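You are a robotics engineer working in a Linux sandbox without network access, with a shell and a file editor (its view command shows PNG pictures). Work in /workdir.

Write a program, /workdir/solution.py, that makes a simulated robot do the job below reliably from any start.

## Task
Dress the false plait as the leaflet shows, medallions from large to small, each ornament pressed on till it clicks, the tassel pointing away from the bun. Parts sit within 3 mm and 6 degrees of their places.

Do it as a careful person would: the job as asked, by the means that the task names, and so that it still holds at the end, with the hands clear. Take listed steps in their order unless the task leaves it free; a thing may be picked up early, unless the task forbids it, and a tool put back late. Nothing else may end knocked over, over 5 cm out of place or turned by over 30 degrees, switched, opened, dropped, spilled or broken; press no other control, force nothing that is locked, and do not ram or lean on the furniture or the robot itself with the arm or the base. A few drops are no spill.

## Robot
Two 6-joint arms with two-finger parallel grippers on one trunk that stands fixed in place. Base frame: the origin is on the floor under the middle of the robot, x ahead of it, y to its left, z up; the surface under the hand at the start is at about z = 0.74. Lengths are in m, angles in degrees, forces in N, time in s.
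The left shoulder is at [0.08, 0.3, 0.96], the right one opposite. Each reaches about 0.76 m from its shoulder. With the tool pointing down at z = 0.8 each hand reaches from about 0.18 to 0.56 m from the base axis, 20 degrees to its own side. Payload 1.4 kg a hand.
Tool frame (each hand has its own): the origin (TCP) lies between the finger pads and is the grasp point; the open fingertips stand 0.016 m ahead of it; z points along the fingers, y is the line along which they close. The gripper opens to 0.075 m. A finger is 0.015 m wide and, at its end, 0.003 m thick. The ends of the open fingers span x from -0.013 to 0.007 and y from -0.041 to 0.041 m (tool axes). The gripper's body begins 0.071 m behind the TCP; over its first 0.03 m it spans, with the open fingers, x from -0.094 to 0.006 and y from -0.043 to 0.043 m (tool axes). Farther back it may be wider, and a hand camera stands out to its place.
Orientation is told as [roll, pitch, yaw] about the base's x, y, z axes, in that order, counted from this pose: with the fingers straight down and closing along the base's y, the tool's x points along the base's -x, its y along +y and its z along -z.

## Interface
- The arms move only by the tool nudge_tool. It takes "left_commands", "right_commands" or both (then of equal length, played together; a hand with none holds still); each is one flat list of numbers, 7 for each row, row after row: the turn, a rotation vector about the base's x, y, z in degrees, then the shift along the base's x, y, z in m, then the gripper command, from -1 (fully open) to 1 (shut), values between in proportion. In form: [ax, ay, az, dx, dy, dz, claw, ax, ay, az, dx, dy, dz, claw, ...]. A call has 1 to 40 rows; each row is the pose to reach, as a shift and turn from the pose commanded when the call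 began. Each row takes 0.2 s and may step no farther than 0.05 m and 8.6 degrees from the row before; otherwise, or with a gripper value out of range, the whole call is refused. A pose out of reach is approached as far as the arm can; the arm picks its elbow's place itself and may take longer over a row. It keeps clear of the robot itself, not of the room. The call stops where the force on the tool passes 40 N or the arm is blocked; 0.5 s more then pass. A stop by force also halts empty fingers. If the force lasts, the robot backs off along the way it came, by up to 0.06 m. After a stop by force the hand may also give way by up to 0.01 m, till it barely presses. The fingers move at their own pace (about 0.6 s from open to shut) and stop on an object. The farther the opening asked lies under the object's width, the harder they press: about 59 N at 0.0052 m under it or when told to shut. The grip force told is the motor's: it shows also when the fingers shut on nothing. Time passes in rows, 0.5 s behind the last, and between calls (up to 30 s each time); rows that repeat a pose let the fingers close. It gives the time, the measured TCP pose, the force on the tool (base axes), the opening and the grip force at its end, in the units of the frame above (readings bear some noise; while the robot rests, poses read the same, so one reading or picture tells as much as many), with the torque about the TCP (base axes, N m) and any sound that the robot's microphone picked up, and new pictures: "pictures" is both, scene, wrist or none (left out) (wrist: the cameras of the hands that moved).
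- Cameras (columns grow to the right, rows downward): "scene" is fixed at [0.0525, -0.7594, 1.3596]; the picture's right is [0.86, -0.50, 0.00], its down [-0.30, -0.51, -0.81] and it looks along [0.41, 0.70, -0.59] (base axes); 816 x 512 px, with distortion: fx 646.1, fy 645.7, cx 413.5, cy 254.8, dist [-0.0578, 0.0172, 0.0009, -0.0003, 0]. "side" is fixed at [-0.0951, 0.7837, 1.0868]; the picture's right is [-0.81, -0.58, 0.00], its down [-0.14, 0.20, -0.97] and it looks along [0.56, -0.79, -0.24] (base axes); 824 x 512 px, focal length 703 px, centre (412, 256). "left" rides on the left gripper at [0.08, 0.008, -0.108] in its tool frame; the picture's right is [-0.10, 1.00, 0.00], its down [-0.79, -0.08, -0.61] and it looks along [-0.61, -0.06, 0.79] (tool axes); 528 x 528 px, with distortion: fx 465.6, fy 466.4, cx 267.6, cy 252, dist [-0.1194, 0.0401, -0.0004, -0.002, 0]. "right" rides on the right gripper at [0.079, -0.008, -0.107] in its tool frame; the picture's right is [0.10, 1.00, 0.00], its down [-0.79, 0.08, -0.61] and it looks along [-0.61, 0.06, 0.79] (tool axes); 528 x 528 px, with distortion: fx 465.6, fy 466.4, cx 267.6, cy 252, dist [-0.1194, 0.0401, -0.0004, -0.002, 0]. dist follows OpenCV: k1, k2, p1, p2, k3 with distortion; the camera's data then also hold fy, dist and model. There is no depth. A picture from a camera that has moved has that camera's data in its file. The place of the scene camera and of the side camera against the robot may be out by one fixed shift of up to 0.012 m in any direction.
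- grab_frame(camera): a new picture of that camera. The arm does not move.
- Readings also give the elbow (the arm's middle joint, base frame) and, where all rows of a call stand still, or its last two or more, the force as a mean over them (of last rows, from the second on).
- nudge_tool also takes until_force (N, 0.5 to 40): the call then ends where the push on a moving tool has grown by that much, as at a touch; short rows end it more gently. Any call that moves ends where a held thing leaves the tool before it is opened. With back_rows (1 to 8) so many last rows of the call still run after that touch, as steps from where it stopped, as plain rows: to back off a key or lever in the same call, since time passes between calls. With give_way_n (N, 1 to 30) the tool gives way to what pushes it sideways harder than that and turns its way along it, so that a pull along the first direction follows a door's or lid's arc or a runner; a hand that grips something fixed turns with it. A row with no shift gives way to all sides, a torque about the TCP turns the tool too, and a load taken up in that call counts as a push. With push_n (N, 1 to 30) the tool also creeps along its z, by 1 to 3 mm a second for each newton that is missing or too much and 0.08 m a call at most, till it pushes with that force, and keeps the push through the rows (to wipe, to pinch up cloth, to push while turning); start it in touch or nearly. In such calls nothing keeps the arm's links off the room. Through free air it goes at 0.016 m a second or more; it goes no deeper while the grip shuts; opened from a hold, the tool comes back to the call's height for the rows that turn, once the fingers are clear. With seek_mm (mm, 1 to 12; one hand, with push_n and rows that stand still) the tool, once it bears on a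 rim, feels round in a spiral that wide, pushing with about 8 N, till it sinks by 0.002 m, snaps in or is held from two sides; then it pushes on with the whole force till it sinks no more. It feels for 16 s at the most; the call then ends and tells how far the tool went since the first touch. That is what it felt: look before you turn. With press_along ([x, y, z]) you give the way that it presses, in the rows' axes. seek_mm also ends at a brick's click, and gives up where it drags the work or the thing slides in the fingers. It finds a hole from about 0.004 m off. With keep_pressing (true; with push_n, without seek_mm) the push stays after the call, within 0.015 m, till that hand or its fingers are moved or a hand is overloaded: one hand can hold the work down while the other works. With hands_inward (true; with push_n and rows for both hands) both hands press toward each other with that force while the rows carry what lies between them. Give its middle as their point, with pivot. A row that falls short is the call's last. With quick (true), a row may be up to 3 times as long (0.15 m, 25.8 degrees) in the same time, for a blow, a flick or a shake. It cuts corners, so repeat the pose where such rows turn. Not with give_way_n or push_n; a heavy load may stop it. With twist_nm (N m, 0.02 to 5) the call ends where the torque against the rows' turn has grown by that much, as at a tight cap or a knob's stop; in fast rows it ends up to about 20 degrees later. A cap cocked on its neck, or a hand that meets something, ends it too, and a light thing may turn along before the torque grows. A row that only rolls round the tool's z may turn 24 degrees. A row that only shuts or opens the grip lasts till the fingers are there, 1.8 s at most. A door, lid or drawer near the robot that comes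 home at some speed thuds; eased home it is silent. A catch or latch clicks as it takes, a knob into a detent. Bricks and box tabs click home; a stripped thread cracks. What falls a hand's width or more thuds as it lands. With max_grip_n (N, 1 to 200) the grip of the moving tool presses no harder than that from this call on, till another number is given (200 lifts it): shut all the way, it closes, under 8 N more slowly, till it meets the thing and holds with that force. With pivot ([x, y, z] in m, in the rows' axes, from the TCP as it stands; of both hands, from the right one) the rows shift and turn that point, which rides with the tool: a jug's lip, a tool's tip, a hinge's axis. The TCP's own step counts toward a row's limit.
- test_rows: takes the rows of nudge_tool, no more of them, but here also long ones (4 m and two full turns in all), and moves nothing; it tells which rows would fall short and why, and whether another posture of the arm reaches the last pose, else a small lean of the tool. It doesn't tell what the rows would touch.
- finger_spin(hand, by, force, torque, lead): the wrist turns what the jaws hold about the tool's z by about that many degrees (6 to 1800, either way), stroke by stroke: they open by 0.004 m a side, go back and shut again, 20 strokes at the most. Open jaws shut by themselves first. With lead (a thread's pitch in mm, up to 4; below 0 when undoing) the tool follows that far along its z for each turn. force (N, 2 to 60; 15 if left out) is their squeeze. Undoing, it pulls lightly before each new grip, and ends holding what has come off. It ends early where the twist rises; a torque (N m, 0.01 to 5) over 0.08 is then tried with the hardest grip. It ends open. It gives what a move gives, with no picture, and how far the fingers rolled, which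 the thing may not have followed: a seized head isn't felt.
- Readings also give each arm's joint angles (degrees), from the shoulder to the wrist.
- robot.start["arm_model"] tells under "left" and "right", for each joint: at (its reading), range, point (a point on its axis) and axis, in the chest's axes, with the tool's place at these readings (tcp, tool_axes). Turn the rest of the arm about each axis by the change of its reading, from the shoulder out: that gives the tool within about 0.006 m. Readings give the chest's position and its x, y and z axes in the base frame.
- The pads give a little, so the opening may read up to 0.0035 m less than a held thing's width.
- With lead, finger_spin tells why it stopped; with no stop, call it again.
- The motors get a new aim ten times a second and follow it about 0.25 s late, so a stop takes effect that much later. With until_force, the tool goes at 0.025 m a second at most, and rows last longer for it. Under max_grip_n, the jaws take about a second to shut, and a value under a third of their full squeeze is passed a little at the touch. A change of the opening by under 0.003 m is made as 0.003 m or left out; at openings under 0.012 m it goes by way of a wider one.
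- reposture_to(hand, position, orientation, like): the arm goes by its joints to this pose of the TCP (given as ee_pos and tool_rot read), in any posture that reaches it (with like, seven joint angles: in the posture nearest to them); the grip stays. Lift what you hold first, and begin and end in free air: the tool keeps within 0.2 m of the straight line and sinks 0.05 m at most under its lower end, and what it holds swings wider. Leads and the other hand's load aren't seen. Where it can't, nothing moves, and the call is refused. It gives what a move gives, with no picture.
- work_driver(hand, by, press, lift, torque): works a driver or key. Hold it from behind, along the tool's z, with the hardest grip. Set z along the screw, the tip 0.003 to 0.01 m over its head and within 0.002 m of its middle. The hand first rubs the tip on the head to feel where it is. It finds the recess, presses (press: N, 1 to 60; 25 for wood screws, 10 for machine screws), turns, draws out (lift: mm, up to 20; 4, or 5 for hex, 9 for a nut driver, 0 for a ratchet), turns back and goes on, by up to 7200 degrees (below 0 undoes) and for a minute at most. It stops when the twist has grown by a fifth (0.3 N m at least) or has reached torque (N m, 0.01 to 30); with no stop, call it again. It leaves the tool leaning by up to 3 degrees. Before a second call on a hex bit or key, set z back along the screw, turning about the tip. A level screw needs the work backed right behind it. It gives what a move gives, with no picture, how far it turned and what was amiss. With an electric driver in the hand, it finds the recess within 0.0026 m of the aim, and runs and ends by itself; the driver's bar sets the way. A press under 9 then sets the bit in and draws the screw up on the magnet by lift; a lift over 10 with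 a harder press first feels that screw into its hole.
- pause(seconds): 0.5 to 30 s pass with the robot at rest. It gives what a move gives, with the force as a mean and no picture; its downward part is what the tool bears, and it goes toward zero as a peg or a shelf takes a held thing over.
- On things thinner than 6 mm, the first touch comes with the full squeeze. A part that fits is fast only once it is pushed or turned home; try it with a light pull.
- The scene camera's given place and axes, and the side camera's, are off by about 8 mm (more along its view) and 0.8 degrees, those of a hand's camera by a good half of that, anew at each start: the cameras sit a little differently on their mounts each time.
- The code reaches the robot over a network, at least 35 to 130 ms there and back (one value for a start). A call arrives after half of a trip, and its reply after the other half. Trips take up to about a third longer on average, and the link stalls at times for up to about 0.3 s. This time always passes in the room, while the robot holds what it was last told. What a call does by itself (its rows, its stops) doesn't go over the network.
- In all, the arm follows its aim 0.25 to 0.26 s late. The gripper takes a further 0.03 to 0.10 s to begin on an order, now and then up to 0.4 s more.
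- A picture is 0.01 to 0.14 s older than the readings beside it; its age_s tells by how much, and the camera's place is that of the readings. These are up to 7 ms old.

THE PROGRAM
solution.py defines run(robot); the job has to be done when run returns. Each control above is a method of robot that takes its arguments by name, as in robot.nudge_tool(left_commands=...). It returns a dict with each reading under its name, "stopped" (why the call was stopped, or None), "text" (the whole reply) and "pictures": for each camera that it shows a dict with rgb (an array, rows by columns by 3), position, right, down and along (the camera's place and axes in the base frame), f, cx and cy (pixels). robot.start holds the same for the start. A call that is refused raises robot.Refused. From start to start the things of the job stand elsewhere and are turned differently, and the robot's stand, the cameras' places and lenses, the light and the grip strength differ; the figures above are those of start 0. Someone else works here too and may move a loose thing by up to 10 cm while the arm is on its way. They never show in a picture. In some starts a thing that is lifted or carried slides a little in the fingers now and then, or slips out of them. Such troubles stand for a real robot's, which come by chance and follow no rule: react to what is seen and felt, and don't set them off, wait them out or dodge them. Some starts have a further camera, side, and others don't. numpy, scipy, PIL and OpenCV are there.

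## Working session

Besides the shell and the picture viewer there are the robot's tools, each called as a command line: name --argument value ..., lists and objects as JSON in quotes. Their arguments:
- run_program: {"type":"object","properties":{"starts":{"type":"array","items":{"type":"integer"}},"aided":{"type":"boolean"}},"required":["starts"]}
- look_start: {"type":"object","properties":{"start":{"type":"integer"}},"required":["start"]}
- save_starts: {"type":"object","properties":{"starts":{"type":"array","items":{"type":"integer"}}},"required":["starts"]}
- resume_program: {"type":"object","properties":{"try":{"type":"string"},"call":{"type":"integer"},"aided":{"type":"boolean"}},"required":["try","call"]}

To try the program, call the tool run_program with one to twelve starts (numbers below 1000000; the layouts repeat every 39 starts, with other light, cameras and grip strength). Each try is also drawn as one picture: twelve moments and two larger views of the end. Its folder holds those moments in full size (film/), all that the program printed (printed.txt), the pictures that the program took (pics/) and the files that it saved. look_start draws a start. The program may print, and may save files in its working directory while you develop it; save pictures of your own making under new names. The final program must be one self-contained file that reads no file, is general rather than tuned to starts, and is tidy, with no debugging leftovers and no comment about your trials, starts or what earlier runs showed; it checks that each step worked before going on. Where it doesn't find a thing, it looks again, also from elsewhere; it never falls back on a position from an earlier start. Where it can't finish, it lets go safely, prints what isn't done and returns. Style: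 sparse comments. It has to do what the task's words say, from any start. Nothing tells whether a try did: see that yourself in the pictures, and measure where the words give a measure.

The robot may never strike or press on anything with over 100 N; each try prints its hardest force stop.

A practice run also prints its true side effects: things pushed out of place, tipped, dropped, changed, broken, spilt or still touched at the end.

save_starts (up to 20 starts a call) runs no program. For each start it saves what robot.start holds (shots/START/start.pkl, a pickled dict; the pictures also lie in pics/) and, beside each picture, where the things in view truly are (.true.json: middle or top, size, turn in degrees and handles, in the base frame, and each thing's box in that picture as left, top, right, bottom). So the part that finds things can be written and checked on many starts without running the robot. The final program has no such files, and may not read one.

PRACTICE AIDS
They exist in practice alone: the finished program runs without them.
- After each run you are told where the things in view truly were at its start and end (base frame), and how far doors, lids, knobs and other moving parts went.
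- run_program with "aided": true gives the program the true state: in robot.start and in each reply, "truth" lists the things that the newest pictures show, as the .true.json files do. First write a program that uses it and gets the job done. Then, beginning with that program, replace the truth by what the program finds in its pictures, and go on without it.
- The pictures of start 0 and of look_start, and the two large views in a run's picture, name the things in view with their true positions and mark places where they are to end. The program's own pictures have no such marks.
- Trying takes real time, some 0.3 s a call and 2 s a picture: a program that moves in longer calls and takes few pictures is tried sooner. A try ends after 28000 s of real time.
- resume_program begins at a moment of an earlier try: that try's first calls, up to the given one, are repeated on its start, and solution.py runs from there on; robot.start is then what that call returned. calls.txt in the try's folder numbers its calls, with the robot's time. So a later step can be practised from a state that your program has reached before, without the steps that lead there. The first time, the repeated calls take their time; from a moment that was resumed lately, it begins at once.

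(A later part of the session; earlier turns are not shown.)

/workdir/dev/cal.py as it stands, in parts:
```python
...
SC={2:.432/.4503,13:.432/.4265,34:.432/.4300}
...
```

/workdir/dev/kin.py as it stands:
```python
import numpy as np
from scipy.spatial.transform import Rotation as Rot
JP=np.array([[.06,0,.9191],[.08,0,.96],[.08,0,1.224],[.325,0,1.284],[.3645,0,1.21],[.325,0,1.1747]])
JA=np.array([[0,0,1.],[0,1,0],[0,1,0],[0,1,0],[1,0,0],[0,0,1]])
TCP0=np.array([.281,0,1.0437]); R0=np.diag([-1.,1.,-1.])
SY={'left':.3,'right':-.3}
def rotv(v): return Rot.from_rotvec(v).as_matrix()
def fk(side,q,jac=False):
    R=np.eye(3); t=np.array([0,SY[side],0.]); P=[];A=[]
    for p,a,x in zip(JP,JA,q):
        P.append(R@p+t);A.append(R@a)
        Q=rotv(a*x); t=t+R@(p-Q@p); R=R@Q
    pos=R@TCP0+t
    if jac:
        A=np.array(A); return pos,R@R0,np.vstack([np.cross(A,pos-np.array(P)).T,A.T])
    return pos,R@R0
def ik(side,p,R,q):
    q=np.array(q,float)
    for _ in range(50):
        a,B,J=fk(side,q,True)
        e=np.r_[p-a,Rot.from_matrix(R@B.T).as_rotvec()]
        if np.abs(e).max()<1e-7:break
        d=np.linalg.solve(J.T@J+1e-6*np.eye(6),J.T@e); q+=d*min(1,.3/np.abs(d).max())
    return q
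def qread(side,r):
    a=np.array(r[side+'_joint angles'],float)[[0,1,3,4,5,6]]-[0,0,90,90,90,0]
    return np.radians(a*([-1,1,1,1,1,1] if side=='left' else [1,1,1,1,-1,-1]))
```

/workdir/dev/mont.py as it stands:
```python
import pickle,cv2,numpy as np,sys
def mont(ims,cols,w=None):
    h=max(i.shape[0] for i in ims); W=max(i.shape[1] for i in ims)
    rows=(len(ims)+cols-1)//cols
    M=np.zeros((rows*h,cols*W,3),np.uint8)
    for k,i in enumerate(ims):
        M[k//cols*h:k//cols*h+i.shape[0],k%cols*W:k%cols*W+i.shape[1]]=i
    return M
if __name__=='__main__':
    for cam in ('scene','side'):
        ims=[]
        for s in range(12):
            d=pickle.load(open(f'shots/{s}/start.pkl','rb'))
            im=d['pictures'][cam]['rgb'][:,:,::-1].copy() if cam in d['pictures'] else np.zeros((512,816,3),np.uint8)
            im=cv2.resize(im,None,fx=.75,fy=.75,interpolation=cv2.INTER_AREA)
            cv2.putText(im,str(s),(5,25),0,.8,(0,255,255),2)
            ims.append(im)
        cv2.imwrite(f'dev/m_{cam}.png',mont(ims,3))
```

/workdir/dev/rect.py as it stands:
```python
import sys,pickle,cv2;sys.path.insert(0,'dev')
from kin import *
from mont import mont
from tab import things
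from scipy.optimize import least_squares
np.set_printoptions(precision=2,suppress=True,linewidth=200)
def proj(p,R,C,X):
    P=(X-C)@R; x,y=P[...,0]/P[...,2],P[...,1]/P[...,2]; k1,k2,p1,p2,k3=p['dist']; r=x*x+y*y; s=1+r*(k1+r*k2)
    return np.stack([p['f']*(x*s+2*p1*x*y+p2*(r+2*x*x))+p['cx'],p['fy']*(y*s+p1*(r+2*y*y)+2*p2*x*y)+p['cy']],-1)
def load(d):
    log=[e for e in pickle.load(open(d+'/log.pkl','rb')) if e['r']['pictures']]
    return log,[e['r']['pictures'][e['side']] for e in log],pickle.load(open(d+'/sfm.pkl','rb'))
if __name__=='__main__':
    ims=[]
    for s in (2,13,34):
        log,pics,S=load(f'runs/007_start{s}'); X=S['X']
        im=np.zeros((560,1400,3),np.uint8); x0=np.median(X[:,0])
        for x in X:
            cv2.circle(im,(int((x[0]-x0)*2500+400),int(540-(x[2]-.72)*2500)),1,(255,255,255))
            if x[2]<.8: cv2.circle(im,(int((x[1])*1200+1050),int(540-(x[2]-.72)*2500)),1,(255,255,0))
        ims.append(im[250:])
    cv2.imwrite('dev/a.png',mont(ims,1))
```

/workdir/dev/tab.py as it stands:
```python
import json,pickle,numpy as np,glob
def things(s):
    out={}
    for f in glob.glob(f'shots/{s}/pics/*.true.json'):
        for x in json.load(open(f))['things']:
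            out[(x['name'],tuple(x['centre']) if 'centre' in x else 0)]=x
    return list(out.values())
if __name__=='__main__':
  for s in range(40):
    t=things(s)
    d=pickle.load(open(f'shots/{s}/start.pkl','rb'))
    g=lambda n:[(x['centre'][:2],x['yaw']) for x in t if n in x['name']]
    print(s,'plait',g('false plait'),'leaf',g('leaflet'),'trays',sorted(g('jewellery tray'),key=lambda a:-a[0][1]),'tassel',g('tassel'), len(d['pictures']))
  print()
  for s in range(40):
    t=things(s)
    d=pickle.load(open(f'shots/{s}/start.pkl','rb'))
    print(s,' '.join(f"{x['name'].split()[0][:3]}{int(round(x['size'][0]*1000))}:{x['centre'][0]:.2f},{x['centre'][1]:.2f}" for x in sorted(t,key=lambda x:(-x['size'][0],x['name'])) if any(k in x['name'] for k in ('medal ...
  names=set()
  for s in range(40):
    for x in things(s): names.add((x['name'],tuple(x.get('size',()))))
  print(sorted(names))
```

View /workdir/dev/a.png

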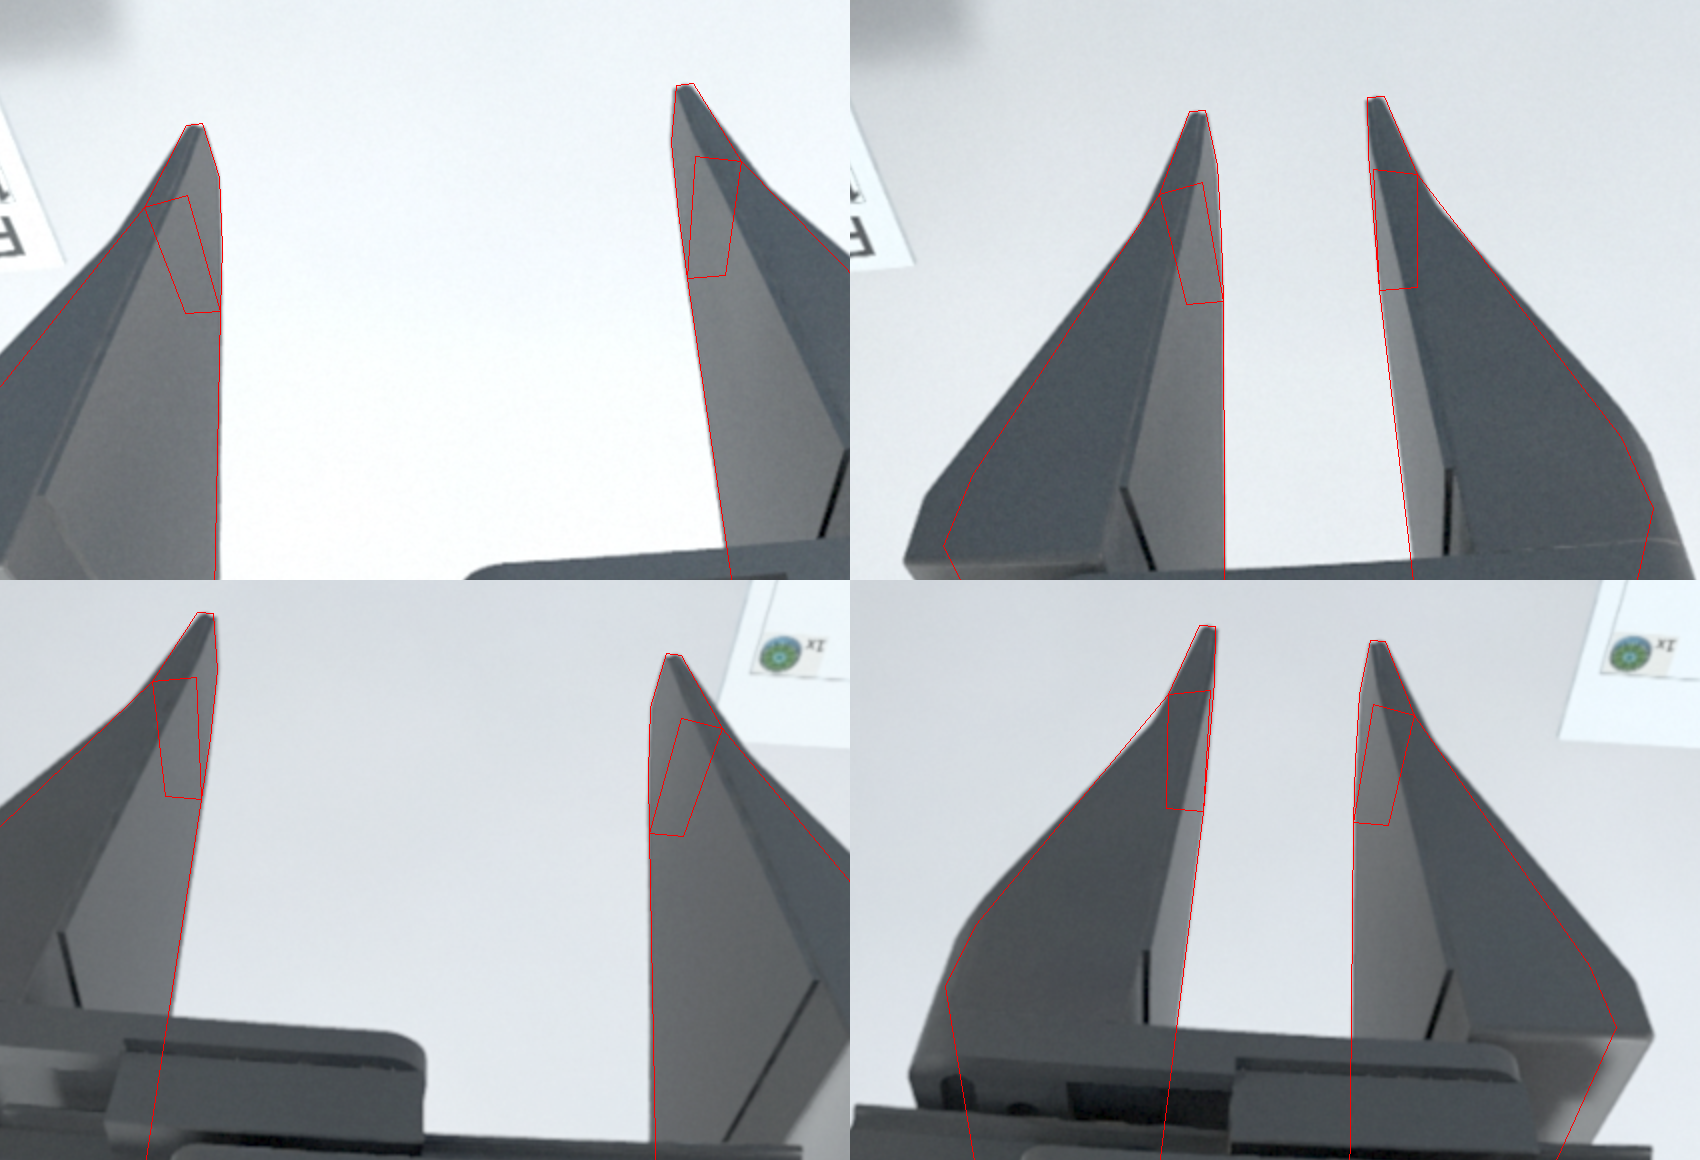

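```bash
cd /workdir
mkdir -p dev/src dev/exp && cat > dev/src/00_head.py <<'E'
"""Dress the false plait: find each ornament, carry it to its stud and press it home."""
from collections import namedtuple
from itertools import combinations, product

import cv2
import numpy as np
from scipy.ndimage import gaussian_filter1d, maximum_filter
from scipy.spatial.transform import Rotation

UP = np.array([0.0, 0.0, 1.0])

# The kit in the leaflet's order. Studs are in the plait's frame, whose x runs
# from the bun to the tassel. A face repeats `folds` times in a full turn.
Part = namedtuple("Part", "name radius pearls hues folds stud pad")
PARTS = [
    Part("head jewel", 0.0250, 38, (-25, 22), 8, (-0.142, 0.0), "red"),
    Part("moon", 0.0145, 22, (190, 270), 1, (-0.187, -0.026), "blue"),
    Part("sun", 0.0145, 22, (15, 50), 12, (-0.187, 0.026), "orange"),
    Part("first medallion", 0.0230, 35, (60, 170), 8, (-0.075, 0.0), "green"),
    Part("second medallion", 0.0205, 31, (-25, 24), 8, (-0.021, 0.0), "red"),
    Part("third medallion", 0.0180, 27, (60, 170), 8, (0.028, 0.0), "green"),
    Part("fourth medallion", 0.0155, 23, (-25, 21), 8, (0.072, 0.0), "red"),
    Part("fifth medallion", 0.0130, 20, (38, 170), 12, (0.111, 0.0), "green"),
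    Part("tassel", 0.0130, 20, (-25, 33), 1, (0.148, 0.0), "yellow"),
]
MOON, TASSEL = PARTS[1], PARTS[-1]
PAD_CHROMA = {"red": (1, -1, 0), "green": (-1, 1, 0), "blue": (-1, 0, 1),
              "orange": (1, 0, -1), "yellow": (0.5, 0.5, -1)}
PAD_RADIUS, PIN_RADIUS, PIN_HEIGHT = 0.0095, 0.0027, 0.0065
PEARL_RADIUS, PEARL_INSET = 0.0016, 0.0024
FACE_HEIGHT = 0.0095
FELT_HALF = np.array([0.216, 0.0585])
TABLE_Z, TRAY_Z, FELT_Z, PAD_Z = 0.740, 0.745, 0.752, 0.7708


def unit(v):
    return v / np.linalg.norm(v, axis=-1, keepdims=True)


def turn(vector):
    return cv2.Rodrigues(np.array(vector, float))[0]


def turn_vector(matrix):
    return Rotation.from_matrix(matrix).as_rotvec()


def circle(angles):
    return np.stack([np.cos(angles), np.sin(angles), np.zeros_like(angles)], -1)


def spokes(count):
    return circle(np.arange(count) * 2 * np.pi / count)


def wrap(angle, period=2 * np.pi):
    return (angle + period / 2) % period - period / 2


class Pose:
    """A rigid placing; `a @ b` chains two and `a(points)` maps points."""

    def __init__(self, p=(0, 0, 0), R=np.eye(3)):
        self.p, self.R = np.array(p, float), np.array(R, float)

    def __call__(self, points):
        return np.asarray(points) @ self.R.T + self.p

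    def __matmul__(self, other):
        return Pose(self(other.p), self.R @ other.R)

    def inverse(self):
        return Pose(-self.p @ self.R, self.R.T)

    def moved(self, shift=(0, 0, 0), spin=(0, 0, 0)):
        return Pose(self.p + shift, turn(spin) @ self.R)

    @property
    def yaw(self):
        return np.arctan2(self.R[1, 0] - self.R[0, 1], self.R[0, 0] + self.R[1, 1])

    @property
    def tilt(self):
        return np.arccos(np.clip(self.R[2, 2], -1, 1))


def level(p, yaw=0.0):
    return Pose(p, turn(UP * yaw))


def seat(part):
    """Where a part's face belongs, in the plait's frame."""
    return Pose([*part.stud, FACE_HEIGHT])


E
cat > dev/src/10_kin.py <<'E'
# ---------------------------------------------------------------- kinematics

JOINT_POINTS = np.array([[0.06, 0, 0.9191], [0.08, 0, 0.96], [0.08, 0, 1.224],
                         [0.325, 0, 1.284], [0.3645, 0, 1.21], [0.325, 0, 1.1747]])
JOINT_AXES = np.array([[0, 0, 1.0], [0, 1, 0], [0, 1, 0], [0, 1, 0], [1, 0, 0], [0, 0, 1]])
TOOL_DOWN = np.diag([-1.0, 1.0, -1.0])
TOOL_AT_ZERO = Pose([0.281, 0, 1.0437], TOOL_DOWN)
SHOULDER_Y = {"left": 0.3, "right": -0.3}
FULL_GAP = 0.075
FINGERTIP = np.array([0.0068, 0.00166, 0.0148])
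PINCH = np.array([0.0005, 0.0, 0.0115])
FINGER_HULLS = [
    np.array([[0.0068, 0.0004, 0.0148], [0.0068, 0.003, 0.0148], [-0.002, 0, 0.016],
              [-0.012, 0, 0.006], [0.0045, 0, -0.001], [0.0045, 0.0065, -0.004],
              [-0.018, 0, -0.004], [-0.018, 0.006, -0.004]]),
    np.array([[0.0045, 0, -0.001], [0.0045, 0.0065, -0.004], [-0.018, 0, -0.004],
              [0, 0.003, -0.062], [0, 0.029, -0.062], [0, 0.027, -0.047],
              [-0.065, 0.003, -0.064], [-0.065, 0.029, -0.07]]),
]


def forward(side, q):
    """The tool's pose, and each joint's point and axis."""
    chain, points, axes = Pose([0, SHOULDER_Y[side], 0]), [], []
    for point, axis, angle in zip(JOINT_POINTS, JOINT_AXES, q):
        points.append(chain(point))
        axes.append(chain.R @ axis)
        R = turn(axis * angle)
        chain = chain @ Pose(point - R @ point, R)
    return chain @ TOOL_AT_ZERO, np.array(points), np.array(axes)


def jacobian(at, points, axes):
    return np.vstack([np.cross(axes, at - points).T, axes.T])


def inverse(side, goal, q):
    """Joint angles near q that put the tool at goal, or None."""
    q = np.array(q, float)
    for _ in range(25):
        tool, points, axes = forward(side, q)
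        miss = np.r_[goal.p - tool.p, turn_vector(goal.R @ tool.R.T)]
        if np.abs(miss).max() < 1e-5:
            return q
        J = jacobian(tool.p, points, axes)
        step = np.linalg.solve(J.T @ J + 1e-5 * np.eye(6), J.T @ miss)
        q += step * min(1, 0.4 / np.abs(step).max())
    return None


def hand_axes(yaw, lean):
    """Tool axes with the fingers leaning outward by `lean` toward `yaw`."""
    return turn(UP * yaw) @ turn([0, -lean, 0]) @ TOOL_DOWN


def finger_hulls(gap):
    return [(hull + [0, gap / 2, 0]) * [1, sign, 1] for hull in FINGER_HULLS for sign in (-1, 1)]


E
cat > dev/src/20_vision.py <<'E'
# -------------------------------------------------------------------- vision

Edges = namedtuple("Edges", "points pixels normals")
Sighting = namedtuple("Sighting", "pose covariance support")


class View:
    """A picture with its camera's pose; hidden pixels are NaN."""

    def __init__(self, picture, camera):
        self.rgb = picture["rgb"].astype(np.float32)
        self.camera = camera
        self.focal = np.array([picture["f"], picture.get("fy", picture["f"])])
        self.centre = np.array([picture["cx"], picture["cy"]])
        self.dist = np.array(picture.get("dist", np.zeros(5)), float)

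    def project(self, points):
        local = (points - self.camera.p) @ self.camera.R
        depth = np.maximum(local[..., 2], 1e-3)
        x, y = local[..., 0] / depth, local[..., 1] / depth
        k1, k2, p1, p2, k3 = self.dist
        r = np.minimum(x * x + y * y, 2)
        k = 1 + r * (k1 + r * (k2 + r * k3))
        a, b = np.clip(x, -2, 2), np.clip(y, -2, 2)
        return np.stack([x * k + 2 * p1 * a * b + p2 * (r + 2 * a * a),
                         y * k + p1 * (r + 2 * b * b) + 2 * p2 * a * b], -1) * self.focal + self.centre

    def rays(self, pixels):
        raw = ((np.array(pixels, float) - self.centre) / self.focal).reshape(-1, 1, 2)
        flat = cv2.undistortPoints(raw, np.eye(3), self.dist)[:, 0]
        return np.c_[flat, np.ones(len(flat))] @ self.camera.R.T

    def on_plane(self, pixels, z):
        rays = self.rays(pixels)
        return self.camera.p + rays * (z - self.camera.p[2]) / np.minimum(rays[:, 2:], -1e-3)

    def scale(self, point):
        """Pixels per metre at a point."""
        return self.focal[0] / max((point - self.camera.p) @ self.camera.R[:, 2], 0.03)

    def at(self, pixels):
        pixels = np.clip(pixels, -9, 9999).astype(np.float32)
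        grid = pixels.reshape(len(pixels), -1, 2)
        colours = cv2.remap(self.rgb, grid, None, cv2.INTER_LINEAR, borderValue=(np.nan,) * 3)
        return colours.reshape(pixels.shape[:-1] + (3,))

    def sample(self, points):
        return self.at(self.project(points))

    def hide(self, points):
        mask = np.zeros(self.rgb.shape[:2], np.uint8)
        outline = cv2.convexHull(np.clip(self.project(points), -3e3, 3e3).round().astype(np.int32))
        cv2.fillConvexPoly(mask, outline, 1)
        self.rgb[mask > 0] = np.nan


def hue_and_saturation(rgb):
    hsv = cv2.cvtColor(np.nan_to_num(rgb).astype(np.float32).reshape(1, -1, 3), cv2.COLOR_RGB2HSV)
    hsv = hsv.reshape(rgb.shape)
    return (hsv[..., 0] + 60) % 360 - 60, hsv[..., 1]


def find_fingertips(view):
    """The shift of a hand camera on its mount, from the open fingers' outline, or None."""
    bright = view.rgb.max(-1)
    smooth = np.log(cv2.GaussianBlur(bright, (0, 0), 1.0) + 10)
    nominal = (FINGERTIP + [0, FULL_GAP / 2, 0]) * np.array([[1, -1, 1], [1, 1, 1]])
    tips = []
    for tip, hull in zip(view.project(nominal), finger_hulls(FULL_GAP)):
        corners = view.project(hull) - tip
        x, y = (tip - 60).round().astype(int)
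        score, count = 0, 0
        for a, b, steps in ((5, 1, 8), (1, 0, 3), (0, 3, 8)):
            side = corners[b] - corners[a]
            out = unit(side[::-1] * [1, -1])
            out *= 3 * np.sign(out @ (corners[a] - corners.mean(0)))
            for spot in corners[a] + side * (np.arange(steps)[:, None] + 0.5) / steps:
                outside, inside = (smooth[y + v:y + v + 120, x + u:x + u + 120] for u, v in
                                   np.round([spot + out, spot - out]).astype(int))
                score, count = score + np.tanh(2 * (outside - inside)), count + 1
        if score.max() < 0.55 * count:
            return None
        v, u = np.unravel_index(score.argmax(), score.shape)
        x, y = x + u - 10, y + v - 7
        patch = cv2.resize(bright[y:y + 20, x:x + 20], None, fx=5, fy=5, interpolation=cv2.INTER_CUBIC)
        dark = patch < (np.median(patch[55:90, 35:65]) + np.median(patch[:25])) / 2
        labels = cv2.connectedComponents(dark.astype(np.uint8))[1]
        rows, columns = np.nonzero(labels == labels[75, 50])
        top = rows.min()
        tips.append([x + (columns[rows < top + 25].mean() + 0.5) / 5 - 0.5, y + top / 5 - 0.5])
    rays = view.rays(tips)
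    span = nominal[1] - nominal[0]
    depths = np.linalg.lstsq(rays.T * [-1, 1], span, rcond=None)[0]
    seen = view.camera.p + rays * depths[:, None]
    shift = (nominal - seen).mean(0)
    if np.linalg.norm(seen[1] - seen[0] - span) > 0.002 or np.linalg.norm(shift) > 0.025:
        return None
    return shift


def trace(view, pose, points, outward, reach, chroma=None):
    """Search across an outline for a fall in `chroma`, or without it for a row of pearls."""
    along = np.cross(UP, outward) * 1e-4
    pixels = view.project(pose(points))
    tangents = unit(view.project(pose(points + along)) - pixels + 1e-12)
    normals = tangents[:, ::-1] * [1, -1]
    facing = ((view.project(pose(points + outward * 1e-4)) - pixels) * normals).sum(1)
    normals[facing < 0] *= -1
    half = 0 if chroma else int(round(2 * PEARL_RADIUS * view.scale(pose(points.mean(0)))))
    size = int(2 * reach) + 4
    steps = np.arange(-size - half, size + half + 1) / 2
    width = 1.5 if chroma else 0.4 * half
    grid = (pixels[:, None, None] + normals[:, None, None] * steps[:, None]
            + tangents[:, None, None] * np.linspace(-width, width, 5)[:, None, None])
    colours = view.at(grid)
    profile = (colours @ np.array(chroma) if chroma else colours.min(-1)).mean(1)
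    fall = -gaussian_filter1d(profile, 1.2, order=1, axis=1, mode="nearest", truncate=2.5)
    if not chroma:
        fall = np.sqrt(np.maximum(-fall[:, :-2 * half], 0) * np.maximum(fall[:, 2 * half:], 0))
        steps = steps[half:-half]
    known, fall = np.isfinite(fall), np.nan_to_num(fall)
    best, peak = fall.argmax(1), fall.max(1)
    near = np.abs(steps - steps[best][:, None]) <= 1.5
    weight = np.maximum(fall - 0.5 * peak[:, None], 0) * near
    offset = (weight * steps).sum(1) / (weight.sum(1) + 1e-9)
    good = (peak > 2) & (np.abs(offset) < reach) & known[:, size] & (known | ~near).all(1)
    return Edges(points[good], (pixels + normals * offset[:, None])[good], normals[good])


def fit(view, pose, prior, spread, edges, tolerance):
    """Robustly move `pose` so that its outline meets the edges."""
    points, pixels, normals = (np.concatenate(field) for field in zip(*edges))
    if len(points) < 8:
        return None

    def misses(trial):
        return ((view.project(trial(points)) - pixels) * normals).sum(1)

    stiffness = np.diag(1 / np.square(spread))
    for _ in range(6):
        miss = misses(pose)
        J = np.array([misses(pose.moved(d[:3], d[3:])) - miss for d in np.eye(6) * 1e-6]).T * 1e6
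        weight = 3 / (1 + (miss / tolerance) ** 2) ** 2
        drift = np.r_[pose.p - prior.p, turn_vector(pose.R @ prior.R.T)]
        covariance = np.linalg.inv(J.T * weight @ J + stiffness)
        step = -covariance @ (J.T @ (weight * miss) + stiffness @ drift)
        pose = pose.moved(step[:3], step[3:])
    return Sighting(pose, covariance, int((np.abs(misses(pose)) < 1).sum()))


def ring_candidates(view, plane, reach, radii):
    """Bright rings round a coloured face near a plane: (score, centre, radius), best first."""
    cell = 0.0007
    steps = np.arange(-reach - radii[-1] - 0.004, reach + radii[-1] + 0.004, cell)
    grid = plane(np.stack(np.broadcast_arrays(steps[:, None], steps, 0.0), -1))
    colours = cv2.GaussianBlur(view.sample(grid), (3, 3), 0.9)
    white = np.log(colours.min(-1) + 25)
    vivid = np.log(colours.max(-1) + 25) - white

    def shifted(image, by):
        matrix = np.float32([[1, 0, -by[1] / cell], [0, 1, -by[0] / cell]])
        return cv2.warpAffine(image, matrix, image.shape[::-1], flags=cv2.INTER_NEAREST)

    scores = np.zeros((len(radii),) + white.shape, np.float32)
    for way in spokes(24):
        inner = np.minimum(white - shifted(white, -0.0028 * way), shifted(vivid, -0.0028 * way) - vivid)
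        outer = 2 * (white - shifted(white, 0.0022 * way)) + 0.15
        evidence = np.clip(np.nan_to_num(np.minimum(inner, outer)), 0, 0.3) / (0.3 * 24)
        for score, radius in zip(scores, radii):
            score += shifted(evidence, radius * way)
    best = scores.max(0)
    peaks = np.argwhere((best == maximum_filter(best, 9)) & (best > 0.25))
    found = [(best[i, j], grid[i, j], radii[scores[:, i, j].argmax()]) for i, j in peaks]
    return sorted(found, key=lambda entry: -entry[0])


def harmonics(values):
    """Spectrum round a ring of samples, some of them hidden."""
    known = np.isfinite(values)
    if known.mean() < 0.3:
        return np.zeros(len(values), complex)
    centred = np.where(known, values - values[known].mean(), 0)
    return np.fft.fft(centred.reshape(len(values), -1).mean(1)).conj() / known.mean() / len(values)


def face_yaw(view, pose, part):
    """How far the part is turned from `pose` about its own axis."""
    ring = part.radius - PEARL_INSET
    ways = spokes(180)[:, None]
    if part is MOON:
        face = view.sample(pose(ways * np.linspace(0.1, 0.7, 12)[:, None] * ring - 0.0006 * UP))
        return np.angle(-harmonics(face.min(-1))[1])
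    face = view.sample(pose(ways * np.linspace(0.45, 0.72, 8)[:, None] * ring - 0.0004 * UP))
    gold = face[..., 0] if part.hues[1] > 100 else face[..., 1]
    folds = 12 if part is TASSEL else part.folds
    yaw = np.angle(harmonics(gold / face.sum(-1).clip(1))[folds]) / folds
    if part is TASSEL:
        around = view.sample(pose(ways * np.linspace(0.020, 0.034, 8)[:, None] - 0.001 * UP))
        hue, saturation = hue_and_saturation(around)
        cones = ((hue > 32) & (hue < 62) & (saturation > 0.55)).mean(1)
        beyond = view.sample(pose(ways * np.linspace(0.042, 0.050, 4)[:, None])).max(-1)
        tufts = (beyond < 0.5 * np.nanmedian(face.max(-1))).mean(1)
        rough = np.radians(2.0 * gaussian_filter1d(cones * (1 + tufts), 9, mode="wrap").argmax())
        yaw = rough + wrap(yaw - rough, 2 * np.pi / folds)
    return yaw


def confirm_part(view, guess, part):
    """Fit the ring of pearls; their number and the enamel's colour must be the part's."""
    ring, ways, pose = part.radius - PEARL_INSET, spokes(48), guess
    for reach, tolerance in ((0.002, 3.0), (0.0015, 2.0), (0.001, 1.5), (0.0008, 1.2)):
        edges = trace(view, pose, ways * ring, ways, reach * view.scale(pose.p))
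        sighting = fit(view, pose, guess, [0.02] * 3 + [0.1, 0.1, 0.001], [edges], tolerance)
        if sighting is None:
            return None
        pose = sighting.pose
    ways = spokes(192)[:, None]
    beads = np.abs(harmonics(view.sample(pose(ways * (ring + np.c_[[-6e-4, 0, 6e-4]]))).min(-1)))
    face = view.sample(pose(ways * np.linspace(0.5 * ring, ring - 0.0028, 6)[:, None])).reshape(-1, 3)
    face = face[np.isfinite(face[:, 0])]
    if sighting.support < 20 or 16 + beads[16:48].argmax() != part.pearls or len(face) < 300:
        return None
    hue, saturation = hue_and_saturation(face[np.ptp(face, axis=1) >= np.median(np.ptp(face, axis=1))].mean(0))
    if saturation < 0.25 or not part.hues[0] < hue < part.hues[1]:
        return None
    return sighting._replace(pose=pose @ level([0, 0, 0], face_yaw(view, pose, part)))


def find_parts(view, plane, reach, parts):
    """The parts whose faces lie near `plane`, within `reach` of its origin."""
    rings = [part.radius - PEARL_INSET for part in parts]
    radii = np.arange(0.88 * min(rings), 1.13 * max(rings), 0.0006)
    found = {}
    for _, centre, radius in ring_candidates(view, plane, reach, radii)[:6 + 3 * len(parts)]:
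        for part, ring in zip(parts, rings):
            if part not in found and abs(radius / ring - 1) < 0.14:
                guess = Pose(view.camera.p + (centre - view.camera.p) * ring / radius, plane.R)
                sighting = confirm_part(view, guess, part)
                if sighting:
                    found[part] = sighting
    return found


def hair_half_width(x):
    return np.interp(x, [-0.216, -0.205, -0.18, -0.14, -0.118, -0.108, 0.15, 0.159],
                     [0, 0.038, 0.055, 0.055, 0.042, 0.028, 0.015, 0], left=-1, right=-1)


def plait_edges(view, pose, dressed, reach):
    """Bare pads and their pins, the pearls of mounted parts, and the felt's border."""
    eye = pose.inverse()(view.camera.p)
    edges = []
    for part in PARTS:
        stud = np.array([*part.stud, 0])
        if part in dressed:
            ring = seat(part)(spokes(24) * (part.radius - PEARL_INSET))
            edges.append(trace(view, pose, ring, spokes(24), reach))
            continue
        away = np.arctan2(*(stud - eye)[1::-1])
        rim = circle(away + np.radians(np.r_[-85:-24:10, 25:86:10]))
        pin = circle(away + np.radians(np.r_[110:251:28]))
        points = stud + np.vstack([rim * PAD_RADIUS, pin * PIN_RADIUS])
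        edges.append(trace(view, pose, points, np.vstack([rim, -pin]), reach, PAD_CHROMA[part.pad]))
    border = [(x, y * FELT_HALF[1], 0, y) for x in np.arange(-0.21, 0.211, 0.007) for y in (-1, 1)]
    border += [(x * FELT_HALF[0], y, x, 0) for y in np.arange(-0.049, 0.05, 0.007) for x in (-1, 1)]
    points = np.array([(x, y, FELT_Z - PAD_Z) for x, y, _, _ in border])
    outward = np.array([(x, y, 0.0) for _, _, x, y in border])
    sight = points + (eye - points) / (eye - points)[:, 2:] * np.linspace(0, 0.02, 5)[:, None, None]
    clear = (np.abs(sight[..., 1]) > hair_half_width(sight[..., 0]) + 0.004).all(0)
    return edges, trace(view, pose, points[clear], outward[clear], 1.5 * reach, (-0.3, 0, 1))


def plait_likeness(view, pose, dressed):
    """How much the picture looks like the plait at `pose`: dark hair, pale felt, coloured studs."""
    x = np.arange(-0.2, 0.135, 0.008)
    hair = np.array([(a, side * 0.7 * hair_half_width(a), -0.005) for a in x for side in (-1, 1)])
    felt = np.array([(a, side * 0.047, FELT_Z - PAD_Z) for a in x[12:] + 0.02 for side in (-1, 1)])
    score = np.nansum(np.clip((105 - view.sample(pose(hair)).max(-1)) / 25, -1, 1))
    score += np.nansum(np.clip((view.sample(pose(felt)).min(-1) - 75) / 25, -1, 1))
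    for part in PARTS:
        spots = spokes(10) * 0.0065 + [*part.stud, FACE_HEIGHT * (part in dressed)]
        chroma = view.sample(pose(spots)) @ PAD_CHROMA[part.pad]
        score += np.nansum(np.clip(chroma / 20 - 1, -1, 1))
    return score


def plait_guesses(view, expected, dressed):
    """Poses that put studs of the right colour on the coloured spots in the picture."""
    hue, saturation = hue_and_saturation(cv2.GaussianBlur(view.rgb, (3, 3), 1))
    vivid = (saturation > 0.4) & (np.ptp(view.rgb, axis=-1) > 35)
    matches = []
    for colour, low, high in (("red", -25, 10), ("green", 95, 170), ("blue", 205, 255)):
        mask = (vivid & (hue > low) & (hue < high)).astype(np.uint8)
        mask = cv2.morphologyEx(mask, cv2.MORPH_CLOSE, np.ones((5, 5)))
        _, _, stats, centres = cv2.connectedComponentsWithStats(mask)
        for index in 1 + np.argsort(-stats[1:, 4])[:7]:
            for part in PARTS:
                spot = view.on_plane(centres[index], PAD_Z + FACE_HEIGHT * (part in dressed))[0]
                if (part.pad == colour and stats[index, 4] > 120
                        and np.linalg.norm(spot - view.camera.p) < 0.5):
                    matches.append((np.array([*part.stud, FACE_HEIGHT * (part in dressed)]), spot))
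    guesses = []
    if expected is not None:
        guesses += [expected] + [expected.moved(spot - expected(stud)) for stud, spot in matches]
    for (stud, spot), (other_stud, other_spot) in combinations(matches, 2):
        model, seen = complex(*(other_stud - stud)[:2]), complex(*(other_spot - spot)[:2])
        if abs(seen) > 0.02 and 0.85 < abs(model / seen) < 1.15:
            guess = level([0, 0, 0], np.angle(seen / model))
            spot = view.camera.p + (spot - view.camera.p) * abs(model / seen)
            guesses.append(guess.moved(spot - guess(stud)))
    return guesses


def find_plait(view, expected, dressed):
    guesses = plait_guesses(view, expected, dressed)
    ranked = sorted(guesses, key=lambda guess: -plait_likeness(view, guess, dressed))
    best = None
    for guess in guesses[:expected is not None] + ranked[:4]:
        pose = guess
        for reach, tolerance in ((9, 7.0), (6, 4.0), (4, 2.0), (2.5, 1.2), (2, 1.0)):
            studs, border = plait_edges(view, pose, dressed, reach)
            sighting = fit(view, pose, guess, [0.01] * 3 + [0.03] * 3, studs + [border], tolerance)
            if sighting is None:
                break
            pose = sighting.pose
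        else:
            convincing = (sum(len(edges.points) for edges in studs) >= 20 and len(border.points) >= 10
                          and sighting.support >= 45 and plait_likeness(view, pose, dressed) > 20)
            if convincing and pose.tilt < 0.2 and (best is None or sighting.support > best.support):
                best = sighting
    return best


E
cat > dev/t2.py <<'E'
import sys,pickle,time,glob;sys.path.insert(0,'dev')
from rect import load,things
from cal import SC
for f in sorted(glob.glob('dev/src/[012]*.py')): exec(compile(open(f).read(),f,'exec'))
np.set_printoptions(precision=2,suppress=True,linewidth=200)
for s in (2,34,13):
    log,pics,S=load(f'runs/007_start{s}'); E=[];miss=[];t=time.time()
    pl=[x for x in things(s) if x['name']=='false plait'][0]; exp=level([*pl['centre'][:2],PAD_Z],np.radians(pl['yaw']))
    for side in ('left','right'):
        I=[i for i,e in enumerate(log) if e['side']==side]
        tool=lambda i:forward(side,log[i]['q'])[0]
        mount=tool(I[0]).inverse()@Pose(S['Cr'][I[0]],S['Rr'][I[0]])
        sh=[find_fingertips(View(pics[i],mount)) for i in I]; g=np.array([x for x in sh if x is not None]); m=np.median(g,0)
        print(s,side,len(g),m*1e3,np.percentile(np.linalg.norm(g-m,axis=1),[50,75,90,100])*1e3)
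        mount.p+=m
        for i in I:
            if S['good'][i]<100: continue
            v=View(pics[i],tool(i)@mount)
            for h in finger_hulls(.075): v.hide(tool(i)(h))
            r=find_plait(v,exp if len(sys.argv)>1 else None,[])
            if r is None: miss.append(i);continue
            a=r.pose.inverse()@tool(i); b=Pose(S['Cp'][i]*SC[s],S['Rp'][i])@mount.inverse()
            E.append(np.r_[(a.p-b.p)*1e3,np.degrees(turn_vector(a.R@b.R.T)),r.support])
    E=np.array(E);print(' miss',miss,len(E),'med',np.median(E,0),'sd',E.std(0),'max',abs(E-np.median(E,0)).max(0),time.time()-t)
E
python3 dev/t2.py; python3 dev/t2.py e | grep miss
```

```text
2 left 27 [ 1.66 -5.89 -2.13] [0.18 0.76 1.34 2.97]
2 right 27 [1.71 5.78 4.45] [0.16 1.41 2.39 3.16]
 miss [13, 42] 58 med [ -0.75  -0.62 -19.03   0.34  -0.09  -0.05 117.  ] sd [ 0.16  0.41  0.38  0.07  0.09  0.08 22.2 ] max [ 0.39  1.41  1.64  0.36  0.2   0.26 53.  ] 24.185590744018555
34 left 26 [ 4.22  0.78 -7.27] [0.24 1.02 1.82 3.69]
34 right 24 [ -2.32   0.04 -10.35] [0.62 1.6  2.66 4.44]
 miss [12, 13] 61 med [ -0.47  -0.41 -19.17   0.33  -0.05  -0.02 113.  ] sd [ 0.22  0.25  0.28  0.06  0.09  0.07 16.65] max [ 0.67  0.56  0.75  0.19  0.27  0.21 38.  ] 26.92000913619995
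13 left 18 [ 2.24 -0.64  0.99] [0.12 0.46 2.48 4.89]
13 right 24 [ 4.69 -0.8   2.5 ] [0.11 0.16 0.95 2.23]
 miss [51] 61 med [  4.65   0.58 -20.8    0.31  -0.07  -0.01 120.  ] sd [ 1.77  0.45  0.52  0.07  0.1   0.11 31.02] max [ 3.91  1.18  1.43  0.2   0.64  0.58 80.  ] 24.657514810562134
 miss [13] 59 med [ -0.75  -0.63 -19.03   0.34  -0.09  -0.06 117.  ] sd [ 0.16  0.42  0.38  0.07  0.09  0.08 22.48] max [ 0.37  1.4   1.64  0.36  0.2   0.26 53.  ] 29.336809873580933
 miss [12, 13] 61 med [ -0.47  -0.41 -19.17   0.33  -0.05  -0.02 113.  ] sd [ 0.22  0.25  0.28  0.07  0.09  0.07 16.65] max [ 0.67  0.56  0.75  0.19  0.2   0.13 38.  ] 29.1024112701416
 miss [51] 61 med [  4.65   0.56 -20.78   0.3   -0.07  -0.01 120.  ] sd [ 1.79  0.4   0.46  0.07  0.05  0.05 31.05] max [ 3.92  0.94  1.22  0.19  0.17  0.12 80.  ] 28.66899037361145
```

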